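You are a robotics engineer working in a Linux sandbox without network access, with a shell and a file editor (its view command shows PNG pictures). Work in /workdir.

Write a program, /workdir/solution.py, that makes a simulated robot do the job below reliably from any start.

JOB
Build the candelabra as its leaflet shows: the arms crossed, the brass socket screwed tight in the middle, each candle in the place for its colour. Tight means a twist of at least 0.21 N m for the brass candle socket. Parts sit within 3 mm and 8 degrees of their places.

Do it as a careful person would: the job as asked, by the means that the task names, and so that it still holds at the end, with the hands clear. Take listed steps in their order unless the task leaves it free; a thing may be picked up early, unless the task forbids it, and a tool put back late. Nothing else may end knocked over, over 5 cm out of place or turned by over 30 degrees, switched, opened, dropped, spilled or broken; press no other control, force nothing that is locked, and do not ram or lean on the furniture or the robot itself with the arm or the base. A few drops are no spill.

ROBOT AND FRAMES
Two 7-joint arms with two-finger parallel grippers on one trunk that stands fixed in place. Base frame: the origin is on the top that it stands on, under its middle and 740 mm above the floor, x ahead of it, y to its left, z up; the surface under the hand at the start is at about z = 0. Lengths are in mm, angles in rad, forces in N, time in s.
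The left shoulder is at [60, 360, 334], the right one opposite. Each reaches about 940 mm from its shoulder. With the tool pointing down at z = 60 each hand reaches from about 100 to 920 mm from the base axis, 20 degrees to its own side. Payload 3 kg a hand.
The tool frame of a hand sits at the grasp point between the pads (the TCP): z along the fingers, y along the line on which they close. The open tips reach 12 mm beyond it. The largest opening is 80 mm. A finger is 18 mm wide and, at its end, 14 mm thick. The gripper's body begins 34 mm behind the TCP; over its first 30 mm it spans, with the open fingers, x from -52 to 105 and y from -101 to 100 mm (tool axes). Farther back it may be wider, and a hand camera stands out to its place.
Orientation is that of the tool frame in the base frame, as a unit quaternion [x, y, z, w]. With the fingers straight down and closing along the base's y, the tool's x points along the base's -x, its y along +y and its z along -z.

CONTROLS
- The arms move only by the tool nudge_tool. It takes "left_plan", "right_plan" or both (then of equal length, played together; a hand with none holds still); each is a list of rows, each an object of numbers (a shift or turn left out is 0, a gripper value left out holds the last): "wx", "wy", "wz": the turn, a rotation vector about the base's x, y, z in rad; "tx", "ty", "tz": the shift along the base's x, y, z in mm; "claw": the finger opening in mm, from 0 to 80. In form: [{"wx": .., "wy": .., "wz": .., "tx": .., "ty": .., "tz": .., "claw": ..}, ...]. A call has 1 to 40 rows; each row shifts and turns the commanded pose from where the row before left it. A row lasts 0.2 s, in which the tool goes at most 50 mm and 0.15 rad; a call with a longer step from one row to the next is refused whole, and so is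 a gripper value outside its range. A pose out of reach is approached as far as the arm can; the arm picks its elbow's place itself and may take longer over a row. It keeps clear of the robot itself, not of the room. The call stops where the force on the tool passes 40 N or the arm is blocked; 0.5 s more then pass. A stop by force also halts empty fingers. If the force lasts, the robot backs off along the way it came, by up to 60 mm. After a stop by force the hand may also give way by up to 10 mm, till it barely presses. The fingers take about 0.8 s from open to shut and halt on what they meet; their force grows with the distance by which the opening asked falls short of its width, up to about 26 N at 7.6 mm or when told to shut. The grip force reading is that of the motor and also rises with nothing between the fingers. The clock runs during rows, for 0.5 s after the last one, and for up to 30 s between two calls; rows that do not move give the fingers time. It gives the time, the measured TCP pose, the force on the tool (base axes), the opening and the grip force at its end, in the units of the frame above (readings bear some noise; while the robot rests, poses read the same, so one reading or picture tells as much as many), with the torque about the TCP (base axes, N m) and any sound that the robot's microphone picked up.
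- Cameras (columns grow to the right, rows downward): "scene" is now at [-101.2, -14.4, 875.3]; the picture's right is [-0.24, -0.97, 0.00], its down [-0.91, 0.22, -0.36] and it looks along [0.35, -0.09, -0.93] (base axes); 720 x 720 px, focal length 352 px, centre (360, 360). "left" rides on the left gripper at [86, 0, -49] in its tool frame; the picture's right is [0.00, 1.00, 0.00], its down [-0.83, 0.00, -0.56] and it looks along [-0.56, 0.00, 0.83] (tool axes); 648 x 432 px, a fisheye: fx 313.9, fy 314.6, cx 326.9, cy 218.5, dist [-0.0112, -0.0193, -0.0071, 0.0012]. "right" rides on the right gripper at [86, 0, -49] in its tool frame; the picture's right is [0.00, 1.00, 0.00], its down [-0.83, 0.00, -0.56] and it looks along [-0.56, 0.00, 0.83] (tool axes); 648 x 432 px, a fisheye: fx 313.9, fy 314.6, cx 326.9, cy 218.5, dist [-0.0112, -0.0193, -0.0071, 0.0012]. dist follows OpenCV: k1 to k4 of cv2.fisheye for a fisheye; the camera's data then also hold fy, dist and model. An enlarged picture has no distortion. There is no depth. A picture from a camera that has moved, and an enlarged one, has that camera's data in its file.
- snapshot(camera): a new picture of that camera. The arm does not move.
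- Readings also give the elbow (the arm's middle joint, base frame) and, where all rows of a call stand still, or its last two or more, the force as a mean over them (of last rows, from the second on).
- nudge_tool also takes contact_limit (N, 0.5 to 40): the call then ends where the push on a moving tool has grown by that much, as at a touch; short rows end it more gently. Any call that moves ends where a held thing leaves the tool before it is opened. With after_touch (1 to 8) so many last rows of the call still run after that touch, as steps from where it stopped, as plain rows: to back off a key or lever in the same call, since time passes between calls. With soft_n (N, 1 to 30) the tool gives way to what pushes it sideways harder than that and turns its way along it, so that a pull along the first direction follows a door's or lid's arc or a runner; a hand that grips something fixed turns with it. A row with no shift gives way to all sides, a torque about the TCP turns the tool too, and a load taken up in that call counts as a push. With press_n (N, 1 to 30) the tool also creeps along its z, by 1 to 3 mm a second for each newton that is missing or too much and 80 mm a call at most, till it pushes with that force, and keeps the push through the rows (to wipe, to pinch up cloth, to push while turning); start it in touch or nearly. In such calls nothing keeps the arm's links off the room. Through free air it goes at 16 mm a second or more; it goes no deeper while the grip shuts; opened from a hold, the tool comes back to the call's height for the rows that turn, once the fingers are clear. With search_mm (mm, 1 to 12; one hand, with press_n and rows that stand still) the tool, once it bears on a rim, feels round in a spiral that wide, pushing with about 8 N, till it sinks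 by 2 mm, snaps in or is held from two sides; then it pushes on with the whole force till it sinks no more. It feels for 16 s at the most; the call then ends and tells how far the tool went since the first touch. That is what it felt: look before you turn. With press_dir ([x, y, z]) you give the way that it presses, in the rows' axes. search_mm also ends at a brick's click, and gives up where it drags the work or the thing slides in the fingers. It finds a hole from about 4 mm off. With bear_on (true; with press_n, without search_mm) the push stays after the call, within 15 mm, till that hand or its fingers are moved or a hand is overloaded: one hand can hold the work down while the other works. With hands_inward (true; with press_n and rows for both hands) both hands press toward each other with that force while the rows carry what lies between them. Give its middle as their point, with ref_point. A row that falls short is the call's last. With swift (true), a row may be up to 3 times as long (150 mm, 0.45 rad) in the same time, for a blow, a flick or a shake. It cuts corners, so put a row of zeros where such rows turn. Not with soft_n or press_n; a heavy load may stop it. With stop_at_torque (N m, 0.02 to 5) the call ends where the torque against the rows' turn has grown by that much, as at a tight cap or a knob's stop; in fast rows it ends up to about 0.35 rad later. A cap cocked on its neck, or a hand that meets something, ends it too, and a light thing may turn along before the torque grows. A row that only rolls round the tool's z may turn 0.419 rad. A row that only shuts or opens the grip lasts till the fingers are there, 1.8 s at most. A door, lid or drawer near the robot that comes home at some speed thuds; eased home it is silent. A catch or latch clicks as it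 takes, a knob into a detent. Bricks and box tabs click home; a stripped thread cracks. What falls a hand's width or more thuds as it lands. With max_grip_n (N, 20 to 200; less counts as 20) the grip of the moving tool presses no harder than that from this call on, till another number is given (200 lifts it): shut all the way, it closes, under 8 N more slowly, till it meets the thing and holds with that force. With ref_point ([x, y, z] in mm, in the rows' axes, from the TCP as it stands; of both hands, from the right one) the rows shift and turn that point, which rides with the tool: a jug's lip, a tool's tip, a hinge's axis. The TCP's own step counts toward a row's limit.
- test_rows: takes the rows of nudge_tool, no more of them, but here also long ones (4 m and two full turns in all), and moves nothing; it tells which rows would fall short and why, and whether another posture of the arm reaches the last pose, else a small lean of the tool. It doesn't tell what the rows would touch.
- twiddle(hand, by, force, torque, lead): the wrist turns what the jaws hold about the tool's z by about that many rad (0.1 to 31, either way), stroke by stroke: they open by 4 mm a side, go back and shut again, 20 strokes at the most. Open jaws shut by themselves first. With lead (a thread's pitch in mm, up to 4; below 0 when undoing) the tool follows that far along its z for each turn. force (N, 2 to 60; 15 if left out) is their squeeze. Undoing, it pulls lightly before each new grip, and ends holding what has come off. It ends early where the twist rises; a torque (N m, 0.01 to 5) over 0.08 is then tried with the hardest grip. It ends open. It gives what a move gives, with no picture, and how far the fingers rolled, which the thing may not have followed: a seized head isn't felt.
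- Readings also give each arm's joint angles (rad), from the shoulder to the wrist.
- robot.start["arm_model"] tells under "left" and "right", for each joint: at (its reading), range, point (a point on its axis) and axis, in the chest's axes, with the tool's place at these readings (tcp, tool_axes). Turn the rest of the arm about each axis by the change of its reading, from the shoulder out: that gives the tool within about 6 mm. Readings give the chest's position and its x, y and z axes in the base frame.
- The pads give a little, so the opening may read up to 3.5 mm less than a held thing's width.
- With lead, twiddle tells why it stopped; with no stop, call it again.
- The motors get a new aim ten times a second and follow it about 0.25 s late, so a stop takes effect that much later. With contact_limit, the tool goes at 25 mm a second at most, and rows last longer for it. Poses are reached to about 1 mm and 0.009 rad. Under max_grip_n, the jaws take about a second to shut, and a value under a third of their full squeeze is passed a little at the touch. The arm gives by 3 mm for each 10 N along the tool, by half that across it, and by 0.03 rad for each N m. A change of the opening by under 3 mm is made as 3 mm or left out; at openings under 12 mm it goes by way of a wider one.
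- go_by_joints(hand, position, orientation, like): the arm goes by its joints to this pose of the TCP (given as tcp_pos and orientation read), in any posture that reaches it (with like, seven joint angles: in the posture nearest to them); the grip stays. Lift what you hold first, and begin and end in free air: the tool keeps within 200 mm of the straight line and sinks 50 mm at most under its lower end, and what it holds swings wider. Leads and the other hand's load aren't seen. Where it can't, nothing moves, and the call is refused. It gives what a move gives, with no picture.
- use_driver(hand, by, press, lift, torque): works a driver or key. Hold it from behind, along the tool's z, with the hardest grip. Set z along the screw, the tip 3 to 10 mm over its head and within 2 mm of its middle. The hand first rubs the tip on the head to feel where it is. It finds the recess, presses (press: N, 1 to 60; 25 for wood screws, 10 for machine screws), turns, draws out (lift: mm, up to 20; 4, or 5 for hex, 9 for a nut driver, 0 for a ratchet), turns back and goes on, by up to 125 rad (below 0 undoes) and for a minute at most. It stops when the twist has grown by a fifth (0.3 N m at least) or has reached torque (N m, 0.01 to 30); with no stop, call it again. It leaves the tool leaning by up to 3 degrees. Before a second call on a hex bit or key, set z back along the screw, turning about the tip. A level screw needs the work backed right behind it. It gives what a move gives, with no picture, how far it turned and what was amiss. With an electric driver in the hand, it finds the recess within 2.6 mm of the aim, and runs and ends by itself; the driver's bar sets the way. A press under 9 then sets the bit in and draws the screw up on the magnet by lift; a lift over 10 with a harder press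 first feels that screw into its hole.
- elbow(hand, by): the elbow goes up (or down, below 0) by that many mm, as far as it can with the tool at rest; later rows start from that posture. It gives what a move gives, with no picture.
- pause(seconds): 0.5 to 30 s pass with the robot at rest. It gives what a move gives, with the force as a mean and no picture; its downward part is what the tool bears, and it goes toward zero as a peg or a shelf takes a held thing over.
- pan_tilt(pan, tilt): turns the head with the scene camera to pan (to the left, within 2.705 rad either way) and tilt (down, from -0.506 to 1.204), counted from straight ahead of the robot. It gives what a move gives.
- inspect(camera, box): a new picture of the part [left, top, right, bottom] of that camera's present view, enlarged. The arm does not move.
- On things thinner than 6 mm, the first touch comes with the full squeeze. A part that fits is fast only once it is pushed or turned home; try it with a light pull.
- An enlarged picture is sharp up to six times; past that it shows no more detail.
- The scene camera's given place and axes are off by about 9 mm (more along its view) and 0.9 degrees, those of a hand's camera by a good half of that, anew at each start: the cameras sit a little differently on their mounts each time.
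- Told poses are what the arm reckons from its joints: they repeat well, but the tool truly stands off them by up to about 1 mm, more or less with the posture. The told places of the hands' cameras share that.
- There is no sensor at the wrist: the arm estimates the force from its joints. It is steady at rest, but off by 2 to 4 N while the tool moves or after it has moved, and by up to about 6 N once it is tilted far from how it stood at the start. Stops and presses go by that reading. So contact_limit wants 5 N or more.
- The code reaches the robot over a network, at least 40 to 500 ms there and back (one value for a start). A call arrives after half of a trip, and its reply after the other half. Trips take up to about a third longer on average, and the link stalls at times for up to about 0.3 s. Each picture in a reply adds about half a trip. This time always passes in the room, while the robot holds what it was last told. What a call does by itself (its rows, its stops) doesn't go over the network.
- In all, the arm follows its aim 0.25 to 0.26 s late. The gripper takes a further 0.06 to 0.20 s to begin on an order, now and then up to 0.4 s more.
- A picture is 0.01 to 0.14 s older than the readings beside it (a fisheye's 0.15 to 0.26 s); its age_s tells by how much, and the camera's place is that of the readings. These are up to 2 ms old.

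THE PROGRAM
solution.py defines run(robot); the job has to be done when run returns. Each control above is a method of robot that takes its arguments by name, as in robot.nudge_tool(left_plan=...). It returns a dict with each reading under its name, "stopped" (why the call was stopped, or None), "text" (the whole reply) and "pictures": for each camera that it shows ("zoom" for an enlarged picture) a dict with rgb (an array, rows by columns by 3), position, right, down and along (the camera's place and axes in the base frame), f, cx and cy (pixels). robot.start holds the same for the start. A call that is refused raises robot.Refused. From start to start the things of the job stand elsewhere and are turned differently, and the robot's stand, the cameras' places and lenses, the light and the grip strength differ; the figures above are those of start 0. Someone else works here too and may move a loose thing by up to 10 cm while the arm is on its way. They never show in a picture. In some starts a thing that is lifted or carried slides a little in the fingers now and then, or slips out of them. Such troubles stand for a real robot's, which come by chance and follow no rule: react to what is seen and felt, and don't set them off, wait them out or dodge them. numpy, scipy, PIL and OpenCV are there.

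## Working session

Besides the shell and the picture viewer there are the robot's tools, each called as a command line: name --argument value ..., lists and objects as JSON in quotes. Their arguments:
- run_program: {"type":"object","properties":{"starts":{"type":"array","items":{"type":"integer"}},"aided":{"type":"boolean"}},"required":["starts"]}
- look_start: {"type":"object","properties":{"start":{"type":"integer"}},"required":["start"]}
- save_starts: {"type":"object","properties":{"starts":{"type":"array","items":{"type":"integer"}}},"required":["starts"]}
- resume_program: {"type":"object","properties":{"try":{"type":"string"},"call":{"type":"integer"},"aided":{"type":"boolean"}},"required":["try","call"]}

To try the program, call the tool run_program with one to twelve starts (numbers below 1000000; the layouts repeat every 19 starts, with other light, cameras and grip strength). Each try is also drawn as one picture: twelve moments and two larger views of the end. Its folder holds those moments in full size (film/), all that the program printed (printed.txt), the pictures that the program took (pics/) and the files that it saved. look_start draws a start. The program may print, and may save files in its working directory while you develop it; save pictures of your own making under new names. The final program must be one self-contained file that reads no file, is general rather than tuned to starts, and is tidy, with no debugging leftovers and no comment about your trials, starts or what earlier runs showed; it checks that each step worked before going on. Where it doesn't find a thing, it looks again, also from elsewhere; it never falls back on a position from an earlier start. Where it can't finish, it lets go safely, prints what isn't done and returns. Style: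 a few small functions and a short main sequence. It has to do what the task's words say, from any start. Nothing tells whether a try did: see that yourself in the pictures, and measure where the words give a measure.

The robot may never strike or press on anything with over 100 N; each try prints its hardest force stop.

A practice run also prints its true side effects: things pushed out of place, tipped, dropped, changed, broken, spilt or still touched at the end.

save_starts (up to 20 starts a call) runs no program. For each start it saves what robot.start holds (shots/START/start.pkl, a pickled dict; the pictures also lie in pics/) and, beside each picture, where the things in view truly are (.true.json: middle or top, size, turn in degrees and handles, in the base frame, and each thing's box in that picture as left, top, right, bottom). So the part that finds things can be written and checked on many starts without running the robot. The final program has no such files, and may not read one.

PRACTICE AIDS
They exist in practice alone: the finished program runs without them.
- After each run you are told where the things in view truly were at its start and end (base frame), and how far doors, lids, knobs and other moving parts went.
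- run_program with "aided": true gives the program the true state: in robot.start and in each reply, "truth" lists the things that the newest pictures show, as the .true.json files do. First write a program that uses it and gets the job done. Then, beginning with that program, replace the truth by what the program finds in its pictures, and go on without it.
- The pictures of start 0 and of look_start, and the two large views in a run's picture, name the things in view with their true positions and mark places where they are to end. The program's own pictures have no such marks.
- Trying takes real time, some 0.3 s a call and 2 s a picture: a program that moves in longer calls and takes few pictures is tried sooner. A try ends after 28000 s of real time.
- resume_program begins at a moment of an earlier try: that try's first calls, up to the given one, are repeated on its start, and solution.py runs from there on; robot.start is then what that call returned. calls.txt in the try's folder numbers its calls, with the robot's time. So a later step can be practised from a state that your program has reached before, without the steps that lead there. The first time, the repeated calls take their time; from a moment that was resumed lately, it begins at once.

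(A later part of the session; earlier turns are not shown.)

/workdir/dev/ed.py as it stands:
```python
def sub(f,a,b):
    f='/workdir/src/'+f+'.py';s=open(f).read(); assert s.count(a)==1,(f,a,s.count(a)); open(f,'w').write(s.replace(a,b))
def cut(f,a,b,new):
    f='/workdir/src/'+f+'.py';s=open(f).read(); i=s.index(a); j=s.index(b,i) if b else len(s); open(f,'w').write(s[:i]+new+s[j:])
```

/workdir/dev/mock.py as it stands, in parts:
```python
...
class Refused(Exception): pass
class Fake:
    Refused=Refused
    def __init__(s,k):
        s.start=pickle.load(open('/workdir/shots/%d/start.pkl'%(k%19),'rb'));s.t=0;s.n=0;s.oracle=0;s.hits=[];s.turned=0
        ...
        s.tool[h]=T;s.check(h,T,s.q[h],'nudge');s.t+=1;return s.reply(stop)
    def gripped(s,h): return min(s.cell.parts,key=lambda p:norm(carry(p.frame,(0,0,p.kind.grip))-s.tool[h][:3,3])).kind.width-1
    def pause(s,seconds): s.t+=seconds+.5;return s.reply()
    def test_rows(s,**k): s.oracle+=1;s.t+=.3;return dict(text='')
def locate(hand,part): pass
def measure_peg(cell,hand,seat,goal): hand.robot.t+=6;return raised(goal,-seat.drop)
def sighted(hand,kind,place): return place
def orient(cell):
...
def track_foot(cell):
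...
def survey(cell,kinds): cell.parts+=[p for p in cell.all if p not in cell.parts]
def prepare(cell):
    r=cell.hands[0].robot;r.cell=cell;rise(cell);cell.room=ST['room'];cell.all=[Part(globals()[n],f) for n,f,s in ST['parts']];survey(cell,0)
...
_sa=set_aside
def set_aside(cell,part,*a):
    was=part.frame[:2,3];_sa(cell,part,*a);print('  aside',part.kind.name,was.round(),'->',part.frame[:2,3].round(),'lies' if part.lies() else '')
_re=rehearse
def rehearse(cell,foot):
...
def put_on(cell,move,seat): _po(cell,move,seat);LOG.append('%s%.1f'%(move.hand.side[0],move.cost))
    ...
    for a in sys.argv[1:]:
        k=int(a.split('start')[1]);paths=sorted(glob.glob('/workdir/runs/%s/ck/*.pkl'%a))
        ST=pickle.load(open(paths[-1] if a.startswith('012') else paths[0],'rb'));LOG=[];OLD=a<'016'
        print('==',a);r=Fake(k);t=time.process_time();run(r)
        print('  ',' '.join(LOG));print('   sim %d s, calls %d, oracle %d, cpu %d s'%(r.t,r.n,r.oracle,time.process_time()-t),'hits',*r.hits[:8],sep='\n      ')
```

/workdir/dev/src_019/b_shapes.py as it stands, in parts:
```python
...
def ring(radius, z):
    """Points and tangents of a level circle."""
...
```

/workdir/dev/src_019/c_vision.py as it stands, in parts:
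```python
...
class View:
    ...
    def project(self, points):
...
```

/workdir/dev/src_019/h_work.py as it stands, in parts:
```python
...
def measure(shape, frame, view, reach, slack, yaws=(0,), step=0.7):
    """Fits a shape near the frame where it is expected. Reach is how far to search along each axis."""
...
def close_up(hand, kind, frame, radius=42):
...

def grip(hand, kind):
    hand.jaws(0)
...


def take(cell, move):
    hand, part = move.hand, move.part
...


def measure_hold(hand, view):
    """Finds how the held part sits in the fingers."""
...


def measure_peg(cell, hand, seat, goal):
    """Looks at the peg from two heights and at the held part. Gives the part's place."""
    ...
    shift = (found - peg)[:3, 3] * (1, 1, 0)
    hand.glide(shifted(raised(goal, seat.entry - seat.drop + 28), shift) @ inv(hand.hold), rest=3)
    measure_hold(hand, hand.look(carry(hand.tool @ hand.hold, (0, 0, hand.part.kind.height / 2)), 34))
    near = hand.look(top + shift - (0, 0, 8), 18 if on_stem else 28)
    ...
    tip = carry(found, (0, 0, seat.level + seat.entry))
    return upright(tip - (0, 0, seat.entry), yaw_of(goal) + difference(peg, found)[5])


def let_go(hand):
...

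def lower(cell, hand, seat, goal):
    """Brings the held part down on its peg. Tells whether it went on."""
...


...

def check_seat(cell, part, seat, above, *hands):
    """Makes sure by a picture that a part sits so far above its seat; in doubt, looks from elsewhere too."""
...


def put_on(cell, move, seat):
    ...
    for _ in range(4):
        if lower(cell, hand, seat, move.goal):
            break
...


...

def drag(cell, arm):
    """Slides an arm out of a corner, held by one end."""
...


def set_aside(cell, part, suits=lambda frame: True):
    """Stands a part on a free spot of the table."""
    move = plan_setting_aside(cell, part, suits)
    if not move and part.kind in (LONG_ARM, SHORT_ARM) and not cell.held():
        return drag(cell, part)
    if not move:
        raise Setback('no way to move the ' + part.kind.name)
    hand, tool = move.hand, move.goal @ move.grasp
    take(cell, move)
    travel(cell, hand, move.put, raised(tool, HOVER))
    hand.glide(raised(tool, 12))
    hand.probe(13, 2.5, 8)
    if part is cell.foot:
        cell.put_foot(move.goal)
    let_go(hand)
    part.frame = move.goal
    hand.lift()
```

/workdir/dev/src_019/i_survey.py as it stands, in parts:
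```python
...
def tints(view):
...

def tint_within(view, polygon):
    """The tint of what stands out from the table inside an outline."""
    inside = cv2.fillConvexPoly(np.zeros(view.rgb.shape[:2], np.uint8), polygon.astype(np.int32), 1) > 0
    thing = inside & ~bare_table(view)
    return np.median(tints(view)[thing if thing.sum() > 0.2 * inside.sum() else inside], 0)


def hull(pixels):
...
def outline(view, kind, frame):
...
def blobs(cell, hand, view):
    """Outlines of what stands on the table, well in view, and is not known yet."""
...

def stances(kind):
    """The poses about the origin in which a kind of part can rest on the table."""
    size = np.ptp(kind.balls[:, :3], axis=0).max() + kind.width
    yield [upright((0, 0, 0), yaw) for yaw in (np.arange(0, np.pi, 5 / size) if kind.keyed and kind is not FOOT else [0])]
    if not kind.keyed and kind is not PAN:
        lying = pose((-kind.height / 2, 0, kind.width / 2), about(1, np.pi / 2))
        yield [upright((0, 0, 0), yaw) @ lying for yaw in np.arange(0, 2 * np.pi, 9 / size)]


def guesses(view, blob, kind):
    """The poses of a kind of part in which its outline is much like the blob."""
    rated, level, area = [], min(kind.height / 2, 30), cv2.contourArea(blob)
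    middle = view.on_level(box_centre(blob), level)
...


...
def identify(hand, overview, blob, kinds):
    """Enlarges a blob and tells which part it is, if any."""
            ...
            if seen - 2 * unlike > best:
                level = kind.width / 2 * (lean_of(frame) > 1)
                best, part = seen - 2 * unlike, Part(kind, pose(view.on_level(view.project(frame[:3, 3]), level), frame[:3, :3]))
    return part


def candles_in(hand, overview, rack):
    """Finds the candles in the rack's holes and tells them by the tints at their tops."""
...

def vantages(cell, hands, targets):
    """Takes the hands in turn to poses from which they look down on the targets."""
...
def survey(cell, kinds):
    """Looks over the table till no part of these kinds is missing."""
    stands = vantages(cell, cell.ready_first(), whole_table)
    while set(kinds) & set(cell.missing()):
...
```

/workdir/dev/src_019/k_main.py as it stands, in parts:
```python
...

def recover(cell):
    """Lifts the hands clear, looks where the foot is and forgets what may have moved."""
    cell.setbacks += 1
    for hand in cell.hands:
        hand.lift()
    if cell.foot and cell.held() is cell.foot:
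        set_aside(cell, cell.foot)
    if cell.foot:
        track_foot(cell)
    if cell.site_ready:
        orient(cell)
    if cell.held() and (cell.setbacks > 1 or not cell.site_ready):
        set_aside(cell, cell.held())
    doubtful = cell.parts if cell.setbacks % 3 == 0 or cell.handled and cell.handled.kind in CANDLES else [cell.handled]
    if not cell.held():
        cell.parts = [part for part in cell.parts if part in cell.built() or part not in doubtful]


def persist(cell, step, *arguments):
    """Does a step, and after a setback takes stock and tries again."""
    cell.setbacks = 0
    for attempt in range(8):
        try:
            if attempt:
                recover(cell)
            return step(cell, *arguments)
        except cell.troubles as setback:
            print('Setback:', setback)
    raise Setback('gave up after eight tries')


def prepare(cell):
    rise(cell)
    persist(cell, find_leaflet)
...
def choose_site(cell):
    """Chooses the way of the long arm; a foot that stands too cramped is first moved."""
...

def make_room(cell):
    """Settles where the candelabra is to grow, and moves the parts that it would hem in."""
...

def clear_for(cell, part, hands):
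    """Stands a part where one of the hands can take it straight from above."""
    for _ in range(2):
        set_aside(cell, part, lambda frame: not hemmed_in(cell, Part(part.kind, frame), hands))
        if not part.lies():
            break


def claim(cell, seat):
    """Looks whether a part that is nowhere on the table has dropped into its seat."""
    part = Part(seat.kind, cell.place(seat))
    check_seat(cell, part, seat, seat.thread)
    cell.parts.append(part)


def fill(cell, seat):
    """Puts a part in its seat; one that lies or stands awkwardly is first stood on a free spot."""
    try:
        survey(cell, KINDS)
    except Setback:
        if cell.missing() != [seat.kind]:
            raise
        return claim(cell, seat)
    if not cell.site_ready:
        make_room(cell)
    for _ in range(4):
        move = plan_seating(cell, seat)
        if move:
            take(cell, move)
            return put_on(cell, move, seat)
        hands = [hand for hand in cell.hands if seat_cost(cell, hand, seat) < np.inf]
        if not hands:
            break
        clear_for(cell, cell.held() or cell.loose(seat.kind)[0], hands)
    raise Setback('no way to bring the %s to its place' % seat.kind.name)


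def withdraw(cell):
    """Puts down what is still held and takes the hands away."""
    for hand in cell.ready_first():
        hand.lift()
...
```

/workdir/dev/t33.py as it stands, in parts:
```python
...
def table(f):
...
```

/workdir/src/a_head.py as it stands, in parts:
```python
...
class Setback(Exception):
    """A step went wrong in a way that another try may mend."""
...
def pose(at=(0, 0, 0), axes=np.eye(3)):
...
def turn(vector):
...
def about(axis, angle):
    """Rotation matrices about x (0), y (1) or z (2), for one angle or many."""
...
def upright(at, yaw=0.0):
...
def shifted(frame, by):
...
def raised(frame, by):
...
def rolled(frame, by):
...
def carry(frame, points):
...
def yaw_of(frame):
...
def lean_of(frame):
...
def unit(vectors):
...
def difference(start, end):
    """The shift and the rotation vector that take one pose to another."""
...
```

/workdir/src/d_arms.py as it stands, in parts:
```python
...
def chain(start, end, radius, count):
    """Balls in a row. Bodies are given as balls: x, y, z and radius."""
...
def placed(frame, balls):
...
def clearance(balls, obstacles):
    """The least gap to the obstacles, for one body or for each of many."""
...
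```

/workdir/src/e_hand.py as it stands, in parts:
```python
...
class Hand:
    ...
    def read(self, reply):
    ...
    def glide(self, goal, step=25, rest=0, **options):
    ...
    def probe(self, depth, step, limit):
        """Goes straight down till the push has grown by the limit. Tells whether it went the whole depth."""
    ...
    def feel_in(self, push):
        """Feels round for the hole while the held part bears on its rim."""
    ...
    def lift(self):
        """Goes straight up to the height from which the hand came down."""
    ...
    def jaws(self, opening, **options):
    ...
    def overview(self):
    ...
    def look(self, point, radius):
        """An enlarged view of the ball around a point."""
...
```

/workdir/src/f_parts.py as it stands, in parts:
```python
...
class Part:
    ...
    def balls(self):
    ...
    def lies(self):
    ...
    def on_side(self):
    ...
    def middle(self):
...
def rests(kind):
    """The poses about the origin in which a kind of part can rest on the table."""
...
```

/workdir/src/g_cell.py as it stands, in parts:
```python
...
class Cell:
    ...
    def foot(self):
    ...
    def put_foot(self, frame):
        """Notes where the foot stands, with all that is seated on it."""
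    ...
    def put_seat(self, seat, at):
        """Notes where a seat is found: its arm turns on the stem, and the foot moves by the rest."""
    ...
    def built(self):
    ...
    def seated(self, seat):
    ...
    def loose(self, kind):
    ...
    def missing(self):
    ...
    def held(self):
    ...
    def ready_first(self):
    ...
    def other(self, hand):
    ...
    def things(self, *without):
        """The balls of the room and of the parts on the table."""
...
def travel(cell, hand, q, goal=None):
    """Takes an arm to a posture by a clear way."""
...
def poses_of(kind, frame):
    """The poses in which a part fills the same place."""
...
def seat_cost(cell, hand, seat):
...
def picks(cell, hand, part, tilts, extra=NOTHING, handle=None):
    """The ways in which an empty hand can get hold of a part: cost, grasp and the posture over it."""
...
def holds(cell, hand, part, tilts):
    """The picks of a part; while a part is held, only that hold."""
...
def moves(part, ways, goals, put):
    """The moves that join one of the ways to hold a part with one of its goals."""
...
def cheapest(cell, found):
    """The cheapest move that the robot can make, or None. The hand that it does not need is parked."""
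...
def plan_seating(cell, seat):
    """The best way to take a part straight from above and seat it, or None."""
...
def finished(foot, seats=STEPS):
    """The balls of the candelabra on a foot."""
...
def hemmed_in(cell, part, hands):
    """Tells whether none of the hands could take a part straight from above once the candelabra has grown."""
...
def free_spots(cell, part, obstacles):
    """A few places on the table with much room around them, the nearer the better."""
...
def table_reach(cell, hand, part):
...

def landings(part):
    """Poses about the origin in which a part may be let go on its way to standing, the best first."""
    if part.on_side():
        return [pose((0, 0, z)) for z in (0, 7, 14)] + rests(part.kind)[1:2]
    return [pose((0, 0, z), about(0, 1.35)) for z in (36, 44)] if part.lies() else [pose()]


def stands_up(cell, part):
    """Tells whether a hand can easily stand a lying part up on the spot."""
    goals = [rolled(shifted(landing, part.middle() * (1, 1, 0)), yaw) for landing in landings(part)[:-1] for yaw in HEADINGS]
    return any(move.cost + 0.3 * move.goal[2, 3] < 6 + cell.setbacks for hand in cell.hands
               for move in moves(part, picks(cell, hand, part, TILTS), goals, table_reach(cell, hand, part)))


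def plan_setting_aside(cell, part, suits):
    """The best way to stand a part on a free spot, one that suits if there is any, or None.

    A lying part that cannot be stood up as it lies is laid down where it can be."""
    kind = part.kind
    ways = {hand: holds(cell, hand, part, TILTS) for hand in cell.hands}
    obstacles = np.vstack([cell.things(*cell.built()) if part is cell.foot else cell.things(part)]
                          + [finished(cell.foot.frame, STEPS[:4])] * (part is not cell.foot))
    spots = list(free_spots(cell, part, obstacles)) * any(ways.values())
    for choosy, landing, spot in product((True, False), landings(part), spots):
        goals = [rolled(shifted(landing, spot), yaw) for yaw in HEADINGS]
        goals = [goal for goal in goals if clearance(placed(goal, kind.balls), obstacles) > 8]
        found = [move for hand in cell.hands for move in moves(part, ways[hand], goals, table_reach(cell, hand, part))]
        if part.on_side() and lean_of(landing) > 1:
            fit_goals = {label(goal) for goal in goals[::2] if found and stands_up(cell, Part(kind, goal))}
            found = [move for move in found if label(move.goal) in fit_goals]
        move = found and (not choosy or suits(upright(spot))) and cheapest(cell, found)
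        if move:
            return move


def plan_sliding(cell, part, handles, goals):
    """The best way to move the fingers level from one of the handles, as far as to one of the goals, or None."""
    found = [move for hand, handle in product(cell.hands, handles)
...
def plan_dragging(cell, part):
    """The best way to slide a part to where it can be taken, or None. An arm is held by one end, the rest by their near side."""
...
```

```bash
cd /workdir/dev; cat > e2.py <<'E'
from ed import *
cut('g_cell',"def landings(","def plan_sliding(",'''def landings(part):
    """Poses about the origin in which a part may be let go on its way to standing, the best first.

    The hand that has turned a part over cannot come as low as the table, so the part may have to fall a little."""
    if part.on_side():
        return [pose((0, 0, max(25 - part.kind.grip, 0))), rests(part.kind)[1]]
    return [pose((0, 0, z), about(0, 1.35)) for z in (36, 44)] if part.lies() else [pose()]


def stands_up(cell, part):
    """Tells whether a hand can easily stand a lying part up on the spot."""
    goals = poses_of(part.kind, shifted(landings(part)[0], part.middle() * (1, 1, 0)))
    return any(move.cost < 7 + cell.setbacks for hand in cell.hands
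               for move in moves(part, picks(cell, hand, part, TILTS), goals, table_reach(cell, hand, part)))


def plan_setting_aside(cell, part, suits):
    """The best way to stand a part on a free spot, one that suits if there is any, or None.

    A lying part that cannot be stood up as it lies is laid down where it can be."""
    kind = part.kind
    ways = {hand: holds(cell, hand, part, TILTS) for hand in cell.hands}
    obstacles = np.vstack([cell.things(*cell.built()) if part is cell.foot else cell.things(part)]
                          + [finished(cell.foot.frame, STEPS[:4])] * (part is not cell.foot))
    spots = list(free_spots(cell, part, obstacles)) * any(ways.values())
    for choosy, landing, spot in product((True, False), landings(part), spots):
        goals = [rolled(shifted(landing, spot), yaw) for yaw in HEADINGS]
        goals = [goal for goal in goals if clearance(placed(goal, kind.balls), obstacles) > 8]
        if goals and (not choosy or suits(upright(spot))):
            if part.on_side() and lean_of(landing) > 1:
                goals = [goal for goal in goals[::2] if stands_up(cell, Part(kind, goal))]
            move = cheapest(cell, [move for hand in cell.hands for move in moves(part, ways[hand], goals, table_reach(cell, hand, part))])
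            if move:
                return move


''')
# ---- work
cut('h_work',"def locate(","def grip(",'''def locate(cell, hand, part):
    """Looks closely at a part and corrects its pose."""
    kind, turns = part.kind, part.kind.keyed or part.on_side()
    view = close_up(hand, kind, part.frame)
    view.cover = np.vstack([NOTHING] + [other.balls() for other in cell.parts if other is not part])
    frame, seen = measure(kind.shape, part.frame, view, (5, 5, 6) if part.seat else (13, 13, 0),
                          (3, 3, 3 if part.seat else 0.5, 0, 0, 0.1 * turns), (-0.08, 0, 0.08) if turns else (0,))
    if seen < 0.42:
        raise Setback('the %s is not where it was' % kind.name)
    part.frame = frame


def approach(cell, move):
    """Brings the open fingers around a part."""
    hand, part = move.hand, move.part
    cell.handled = part
    if abs(hand.gap - part.kind.width - 16) > 3:
        hand.jaws(part.kind.width + 16)
    travel(cell, hand, move.pick, raised(part.frame @ move.grasp, HOVER))
    hand.rest()
    locate(cell, hand, part)
    tool = part.frame @ move.grasp
    if hand.glide(raised(tool, 22)):
        hand.probe(22, 5, 10)
    if norm((hand.tool - tool)[:3, 3]) > 3.5:
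        raise Setback('the fingers did not get around the ' + part.kind.name)


''')
cut('h_work',"def take(","def measure_hold(",'''def seize(cell, move):
    hand, part = move.hand, move.part
    approach(cell, move)
    grip(hand, part.kind)
    hand.part, hand.hold = part, inv(hand.tool) @ part.frame


def take(cell, move):
    if not move.hand.part:
        seize(cell, move)
        move.hand.glide(raised(move.hand.aim, 45), 12)


''')
sub('h_work',"""    hand.glide(shifted(raised(goal, seat.entry - seat.drop + 28), shift) @ inv(hand.hold), rest=3)
""","""    hand.glide(upright(top + shift + (0, 0, 28), yaw) @ inv(hand.hold), rest=3)
""")
sub('h_work',"def measure_peg(cell, hand, seat, goal):","def measure_peg(cell, hand, seat, yaw):")
sub('h_work',"yaw_of(goal) + difference(peg, found)[5])","yaw + difference(peg, found)[5])")
cut('h_work',"def lower(","def check_seat(",'''def lower(cell, hand, seat, yaw):
    """Brings the held part down on its peg. Tells whether it went on."""
    place = measure_peg(cell, hand, seat, yaw)
    if not seat.kind.keyed:
        place = upright(place[:3, 3], yaw_of(hand.tool @ hand.hold))
    hand.glide(raised(place, seat.entry + 7) @ inv(hand.hold), 12)
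    hand.probe(seat.entry - seat.drop - seat.thread + 6.5, 2.5, 9 if seat.arm else 14)
    home = place[2, 3] + seat.drop + seat.thread + 3
    if (hand.tool @ hand.hold)[2, 3] > home:
        hand.feel_in(8)
        place = hand.tool @ hand.hold
    cell.put_seat(seat, place[:3, 3])
    return (hand.tool @ hand.hold)[2, 3] < home


def sighted(hand, kind, place):
    """The pose of a part that is seen to sit in a place, or None."""
    reach, yaws = ((2, 2, 5), np.linspace(-0.1, 0.1, 7)) if kind.keyed else ((4, 4, 5), [0])
    frame, seen = measure(kind.shape, place, close_up(hand, kind, place, 75 if kind.keyed else 42), reach,
                          (1, 1, 3, 0.03, 0.03, 0.1 * kind.keyed), yaws)
    miss = difference(place, frame)
    if seen > 0.25 and norm(miss[:2]) < 5 and abs(miss[2]) < 3.5 and abs(miss[3:]).max() < 0.14:
        return upright(place[:3, 3], yaw_of(frame))


''')
sub('h_work',"lower(cell, hand, seat, move.goal)","lower(cell, hand, seat, yaw_of(move.goal))")
cut('h_work',"def drag(","def set_aside(",'''def topple(cell, arm):
    """Pushes over an arm that lies on its side, with a finger against the top of its hub."""
    goal = shifted(arm.frame, -42 * unit(arm.frame[:3, 2] * (1, 1, 0)))
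    move = plan_sliding(cell, arm, [np.r_[arm.middle()[:2], 29]], [goal])
    if not move:
        raise Setback('no way to turn the %s over' % arm.kind.name)
    approach(cell, move)
    move.hand.glide(goal @ move.grasp, 5, contact_limit=10)
    move.hand.lift()
    cell.parts.remove(arm)


def drag(cell, part):
    """Slides a part out of a corner."""
    move = plan_dragging(cell, part)
    if not move:
        raise Setback('no way to move the ' + part.kind.name)
    hand = move.hand
    seize(cell, move)
    hand.glide(raised(move.goal @ inv(hand.hold), 1), 5, contact_limit=15)
    let_go(hand)
    part.frame, part.vetted = pose(np.r_[part.frame[:2, 3], move.goal[2, 3]], move.goal[:3, :3]), False
    hand.lift()


''')
cut('h_work',"def set_aside(",None,'''def set_aside(cell, part, suits=lambda frame: True):
    """Brings a part nearer to standing on a free spot of the table. One that is left to fall over is forgotten."""
    if part.kind in ARMS and part.lies():
        return topple(cell, part)
    move = plan_setting_aside(cell, part, suits)
    if not move and not cell.held() and part is not cell.foot:
        return drag(cell, part)
    if not move:
        raise Setback('no way to move the ' + part.kind.name)
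    hand, tool, inverted = move.hand, move.goal @ move.grasp, part.lies() and not part.on_side()
    take(cell, move)
    travel(cell, hand, move.put, raised(tool, HOVER))
    hand.glide(raised(tool, 12))
    hand.probe(13, 2.5, 8)
    if part is cell.foot:
        cell.put_foot(move.goal)
    let_go(hand)
    part.frame = move.goal if lean_of(move.goal) > 1 else upright(move.goal[:3, 3] * (1, 1, 0), yaw_of(move.goal))
    part.vetted = not part.lies()
    if inverted:
        cell.parts.remove(part)
    hand.lift()
''')
# ---- survey
cut('i_survey',"def stances(","def guesses(",'''def stances(kind):
    """For each way in which a kind of part can rest on the table: its poses about the origin."""
    size = np.ptp(kind.balls[:, :3], axis=0).max() + kind.width
    for rest in rests(kind):
        if abs(rest[2, 2]) < 0.9:
            yaws = np.arange(0, 2 * np.pi, (5 if kind.keyed else 9) / size)
        else:
            yaws = np.arange(0, np.pi, 5 / size) if kind.keyed and kind is not FOOT else [0]
        yield [upright((0, 0, 0), yaw) @ rest for yaw in yaws]


''')
sub('i_survey',"""                level = kind.width / 2 * (lean_of(frame) > 1)
""","""                level = min(rests(kind), key=lambda rest: abs(rest - frame)[2, 2])[2, 3]
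""")
cut('i_survey',"def candles_in(","def vantages(",'''def candles_in(hand, rack):
    """Finds the candles in the rack's holes and tells them by the tints at their tops."""
    view = hand.look(carry(rack.frame, (0, 0, 50)), 135)
    for x in np.arange(-2, 3) * 46:
        frame, seen = measure(TAPER, rack.frame @ pose((x, 0, 5)), view, (2, 2, 0), (1, 1, 0.5, 0, 0, 0))
        top = tints(view)[within(view, hull(view.project(carry(frame, np.vstack([ring(7, z)[0] for z in (65, 80)])))))]
        for kind in CANDLES:
            if seen > 0.2 and (norm(top - kind.tint, axis=1) < 0.05).sum() > 0.6 * len(top):
                yield Part(kind, frame)


def scan(cell, hand, kinds):
    """Adds the parts of these kinds that the hand's camera shows and that are still missing."""
    def note(part):
        if part and part.kind in cell.missing() and all(norm(part.middle() - known.middle()) > 15 for known in cell.parts):
            cell.parts.append(part)

    view = hand.overview()
    for blob in list(blobs(cell, hand, view)):
        note(identify(hand, view, blob, kinds))
    for rack in cell.loose(RACK):
        if set(CANDLES) & set(cell.missing()) and unit(view.eye - rack.middle())[2] > 0.76:
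            for candle in candles_in(hand, rack):
                note(candle)


''')
sub('i_survey','''def tint_within(view, polygon):
    """The tint of what stands out from the table inside an outline."""
    inside = cv2.fillConvexPoly(np.zeros(view.rgb.shape[:2], np.uint8), polygon.astype(np.int32), 1) > 0
''','''def within(view, polygon):
    return cv2.fillConvexPoly(np.zeros(view.rgb.shape[:2], np.uint8), polygon.astype(np.int32), 1) > 0


def tint_within(view, polygon):
    """The tint of what stands out from the table inside an outline."""
    inside = within(view, polygon)
''')
sub('i_survey',"stands = vantages(cell, cell.ready_first(), whole_table)","stands = islice(vantages(cell, cell.ready_first(), whole_table), 10)")
# ---- main
cut('k_main',"def recover(","def prepare(",'''def recover(cell):
    """Lifts the hands clear, looks where the foot is and forgets what may have moved."""
    cell.setbacks += 1
    for hand in cell.hands:
        cell.failed.append(hand.tool)
        hand.lift()
    if cell.foot and cell.held() is cell.foot:
        set_aside(cell, cell.foot)
    if cell.foot:
        track_foot(cell)
    if cell.site_ready:
        orient(cell)
    if cell.held() and (cell.setbacks > 1 or not cell.site_ready):
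        set_aside(cell, cell.held())
    doubtful = cell.parts if cell.setbacks % 4 == 0 or cell.handled and cell.handled.kind in CANDLES else [cell.handled]
    if not cell.held():
        cell.parts = [part for part in cell.parts if part in cell.built() or part not in doubtful]


def persist(cell, step, *arguments):
    """Does a step, and after a setback takes stock and tries again."""
    cell.setbacks, cell.failed = 0, []
    for attempt in range(12):
        try:
            if attempt:
                recover(cell)
            return step(cell, *arguments)
        except cell.troubles as setback:
            print('Setback:', setback)
    raise Setback('gave up after twelve tries')


''')
cut('k_main',"def make_room(","def withdraw(",'''def clear_for(cell, part, hands):
    """Moves a part toward where one of the hands can take it straight from above."""
    set_aside(cell, part, lambda frame: not hemmed_in(cell, Part(part.kind, frame), hands))
    survey(cell, KINDS)


def make_room(cell):
    """Settles where the candelabra is to grow, and moves the parts that it would hem in."""
    if not cell.site_ready:
        if not cell.seated(STEPS[1]):
            choose_site(cell)
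        for part in cell.parts:
            part.vetted = False
        cell.site_ready = True
    for _ in range(60):
        doubtful = [part for kind in KINDS[2:] for part in cell.loose(kind) if not part.vetted]
        if not doubtful or cell.held():
            return
        doubtful[0].vetted = True
        if hemmed_in(cell, doubtful[0], cell.hands):
            clear_for(cell, doubtful[0], cell.hands)


def take_stock(cell, seat):
    """Finds all the parts. One that is nowhere on the table may have dropped into its seat."""
    if not cell.site_ready:
        orient(cell)
    try:
        survey(cell, KINDS)
    except Setback:
        if cell.missing() != [seat.kind]:
            raise
        part = Part(seat.kind, cell.place(seat))
        check_seat(cell, part, seat, seat.thread)
        cell.parts.append(part)


def fill(cell, seat):
    """Puts a part in its seat; one that lies or stands awkwardly is first stood on a free spot."""
    take_stock(cell, seat)
    if cell.seated(seat):
        return
    make_room(cell)
    for _ in range(4):
        move = plan_seating(cell, seat)
        if move:
            take(cell, move)
            return put_on(cell, move, seat)
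        hands = [hand for hand in cell.hands if seat_cost(cell, hand, seat) < np.inf]
        if not hands:
            break
        spares = cell.loose(seat.kind)
        clear_for(cell, cell.held() or spares[cell.setbacks % len(spares)], hands)
    raise Setback('no way to bring the %s to its place' % seat.kind.name)


''')
E
python e2.py; cat > mock_ed.py <<'E'
s=open('mock.py').read()
s=s.replace("def locate(hand,part): pass","def locate(cell,hand,part): pass")
s=s.replace("def measure_peg(cell,hand,seat,goal): hand.robot.t+=6;return raised(goal,-seat.drop)","def measure_peg(cell,hand,seat,yaw): hand.robot.t+=6;return upright(cell.place(seat)[:3,3],yaw)")
s=s.replace("norm(carry(p.frame,(0,0,p.kind.grip))-s.tool[h][:3,3])).kind.width-1","p is not s.cell.handled).kind.width-1")
s=s.replace("def test_rows(s,**k): s.oracle+=1;s.t+=.3;return dict(text='')","""def test_rows(s,left_plan=None,right_plan=None):
        s.oracle+=1;s.t+=.3;h='left' if left_plan else 'right';r=(left_plan or right_plan)[0];d=np.array([r[c] for c in('tx','ty','tz','wx','wy','wz')])
        T=s.tool[h];T=pose(T[:3,3]+d[:3],turn(d[3:])@T[:3,:3]);B=placed(T,CORE);B=B[B[:,2]<330]
        bad=len(B) and (cdist(B[:,:2],[(63.2,353.7),(63.2,-353.7)])-B[:,3:]).min()<107.8
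        return dict(text='no clear posture' if bad else '')""")
s=s.replace("class Fake:","CORE=np.vstack([chain((0,-77.3,-54),(0,77.3,-54),17,13),[(76.5,0,-68.4,18)],chain((-33.9,-7,-51.7),(-33.9,7,-51.7),10,2)])\nclass Fake:")
s=s.replace("_re=rehearse","_dr=drag\ndef drag(cell,part): print('  drag');_dr(cell,part)\n_re=rehearse")
s=s.replace("r.hits[:8]","[h for h in r.hits if h[1]!='jump'][:8]").replace("paths=sorted(glob.glob('/workdir/runs/%s/ck/*.pkl'%a))","paths=sorted(glob.glob('/workdir/runs/%s/ck/*.pkl'%a),key=lambda p:int(p.split('/')[-1][:-4]))")
open('mock.py','w').write(s)
E
python mock_ed.py; export OMP_NUM_THREADS=1 OPENBLAS_NUM_THREADS=1; (timeout 550 python mock.py 019_start29 019_start36 019_start34 > m1.txt 2>&1 &  timeout 550 python mock.py 019_start37 019_start27 019_start22 > m2.txt 2>&1; wait); cat m1.txt m2.txt | cut -c1-200
```

```text
== 019_start37
  rehearse [ 437. -111.] 0.0 1.33
  rehearse [ 437. -111.] 1.57 1.1
  aside long arm [113. -47.] -> [210.  60.] 
  drag
  aside drip pan [ 175. -382.] -> [ 275. -332.] 
  aside drip pan [ 412. -256.] -> [550. 160.] 
  drag
  aside brass socket [435. 350.] -> [485. 300.] lies
  drag
  aside brass socket [485. 300.] -> [535. 250.] lies
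  aside brass socket [535. 250.] -> [550. 240.] 
  aside silver socket [ 338. -123.] -> [ 230. -100.] 
  stroke ('left', np.float64(-2.88), np.float64(4.5))
   l0.2 r0.8 r3.3 r1.7 l1.2 l0.3 l0.3 l0.4 r1.5 l2.2 r3.4 r0.7 r1.3 l0.9 r1.8 r1.2 r0.7 r0.3 l0.8 r0.9
   sim 1146 s, calls 437, oracle 123, cpu 116 s
      hits
== 019_start27
  rehearse [168.  55.] 0.0 inf
  rehearse [168.  55.] 1.57 3.09
  aside long bead [165. 295.] -> [470. 400.] 
  aside round bead [ 6. 89.] -> [310. -80.] 
  aside short arm [249. 160.] -> [510. 280.] 
  aside brass collar [118. 113.] -> [370. -20.] 
  aside drip pan [ 85. -65.] -> [ 290. -160.] 
  aside brass socket [227. 326.] -> [470. 200.] 
  stroke ('right', np.float64(-2.88), np.float64(5.5))
   l2.5 l2.5 l2.4 l2.8 l2.7 l2.3 r2.1 r3.5 l4.9 l5.9 r4.8 r1.9 l2.3 l3.5 l1.5 r2.3 l6.2 r0.9 r1.2 r2.2
   sim 1270 s, calls 480, oracle 117, cpu 92 s
      hits
== 019_start22
  rehearse [220.  61.] 0.0 4.58
  rehearse [220.  61.] 1.57 2.02
  drag
  aside long arm [167. 332.] -> [267. 382.] 
  aside brass collar [374. 447.] -> [430.  80.] 
  aside drip pan [ 109. -232.] -> [ 330. -140.] 
  drag
Setback: no way to move the brass socket
  aside silver socket [ 213. -297.] -> [ 370. -300.] 
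  aside brass socket [388. 385.] -> [330. 240.] 
  stroke ('right', np.float64(-2.88), np.float64(4.5))
   l2.0 l4.3 l4.1 r0.9 r0.7 r0.4 r0.8 r1.0 l1.5 r4.9 l3.9 r1.2 r1.2 l3.1 l1.0 l3.1 r2.0 l1.7 r1.3 l1.8
   sim 1184 s, calls 445, oracle 109, cpu 78 s
      hits
      (300, 'nudge', -2, array([146., -99.,  59.]), [], 2)
      (301, 'joints', -2, array([146., -99.,  59.]), [], 2)
```

```bash
cd /workdir/dev; cat m1.txt; free -m | head -2
```

```text
               total        used        free      shared  buff/cache   available
Mem:            3984         368        3624          13         229        3615
```

```bash
cd /workdir/dev; export OMP_NUM_THREADS=1 OPENBLAS_NUM_THREADS=1; (timeout 150 python -u mock.py 019_start29 > m1.txt 2>&1 &  timeout 200 python -u mock.py 019_start36 019_start34 > m2.txt 2>&1; wait); cat m1.txt m2.txt | cut -c1-200
```

```text
== 019_start29
  rehearse [ 195. -192.] 0.0 inf
  rehearse [ 195. -192.] 1.57 inf
  rehearse [ 270. -140.] 0.0 1.26
  aside foot [ 195. -192.] -> [ 270. -140.] 
  rehearse [ 270. -140.] 0.26 1.4
  rehearse [ 270. -140.] 1.83 1.84
  drag
  aside drip pan [  92. -465.] -> [ 192. -565.] 
  aside brass socket [542.  17.] -> [550. 300.] 
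  aside silver socket [ 320. -211.] -> [550. -80.] 
  stroke ('left', np.float64(-2.88), np.float64(4.5))
  aside drip pan [ 192. -565.] -> [290.  80.] 
  aside silver socket [ 264. -412.] -> [270.  80.] 
   l0.3 r4.3 l1.6 l0.7 r3.6 l0.8 l0.3 r1.8 l3.0 l4.1 l2.3 l0.5 l1.3 r2.0 l1.8 l1.6 l1.7 l1.2 l0.6 l1.4
   sim 1179 s, calls 445, oracle 117, cpu 52 s
      hits
      (247, 'nudge', -8, array([146., -39.,  59.]), [], 2)
      (248, 'joints', -8, array([146., -39.,  59.]), [], 2)
      (248, 'joints', -1, array([169., -43.,  73.]), [], 2)
      (248, 'joints', -8, array([191., -46.,  87.]), ['brass socket'], 29)
      (248, 'joints', -7, array([212., -48., 102.]), ['brass socket'], 29)
== 019_start36
  rehearse [155. -64.] 0.0 inf
  rehearse [155. -64.] 1.57 5.35
  rehearse [250. -80.] 0.0 3.26
  rehearse [250. 100.] 0.0 2.5
  aside foot [155. -64.] -> [250. 100.] 
  rehearse [250. 100.] 0.52 3.36
  rehearse [250. 100.] 2.09 2.82
  aside long bead [166. 248.] -> [190. -80.] 
  aside round bead [186. 185.] -> [450.  20.] 
  aside drip pan [ 197. -289.] -> [ 270. -100.] 
  drag
  aside brass socket [314.  16.] -> [414. -84.] lies
  drag
  aside brass socket [414. -84.] -> [414.  16.] lies
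  drag
  aside brass socket [414.  16.] -> [414. -84.] lies
  drag
  aside brass socket [414. -84.] -> [414.  16.] lies
  drag
  aside brass socket [414.  16.] -> [414. -84.] lies
  drag
  aside brass socket [414. -84.] -> [414.  16.] lies
  drag
  aside brass socket [414.  16.] -> [414. -84.] lies
  drag
  aside brass socket [414. -84.] -> [414.  16.] lies
  drag
  aside brass socket [414.  16.] -> [414. -84.] lies
  drag
  aside brass socket [414. -84.] -> [414.  16.] lies
```

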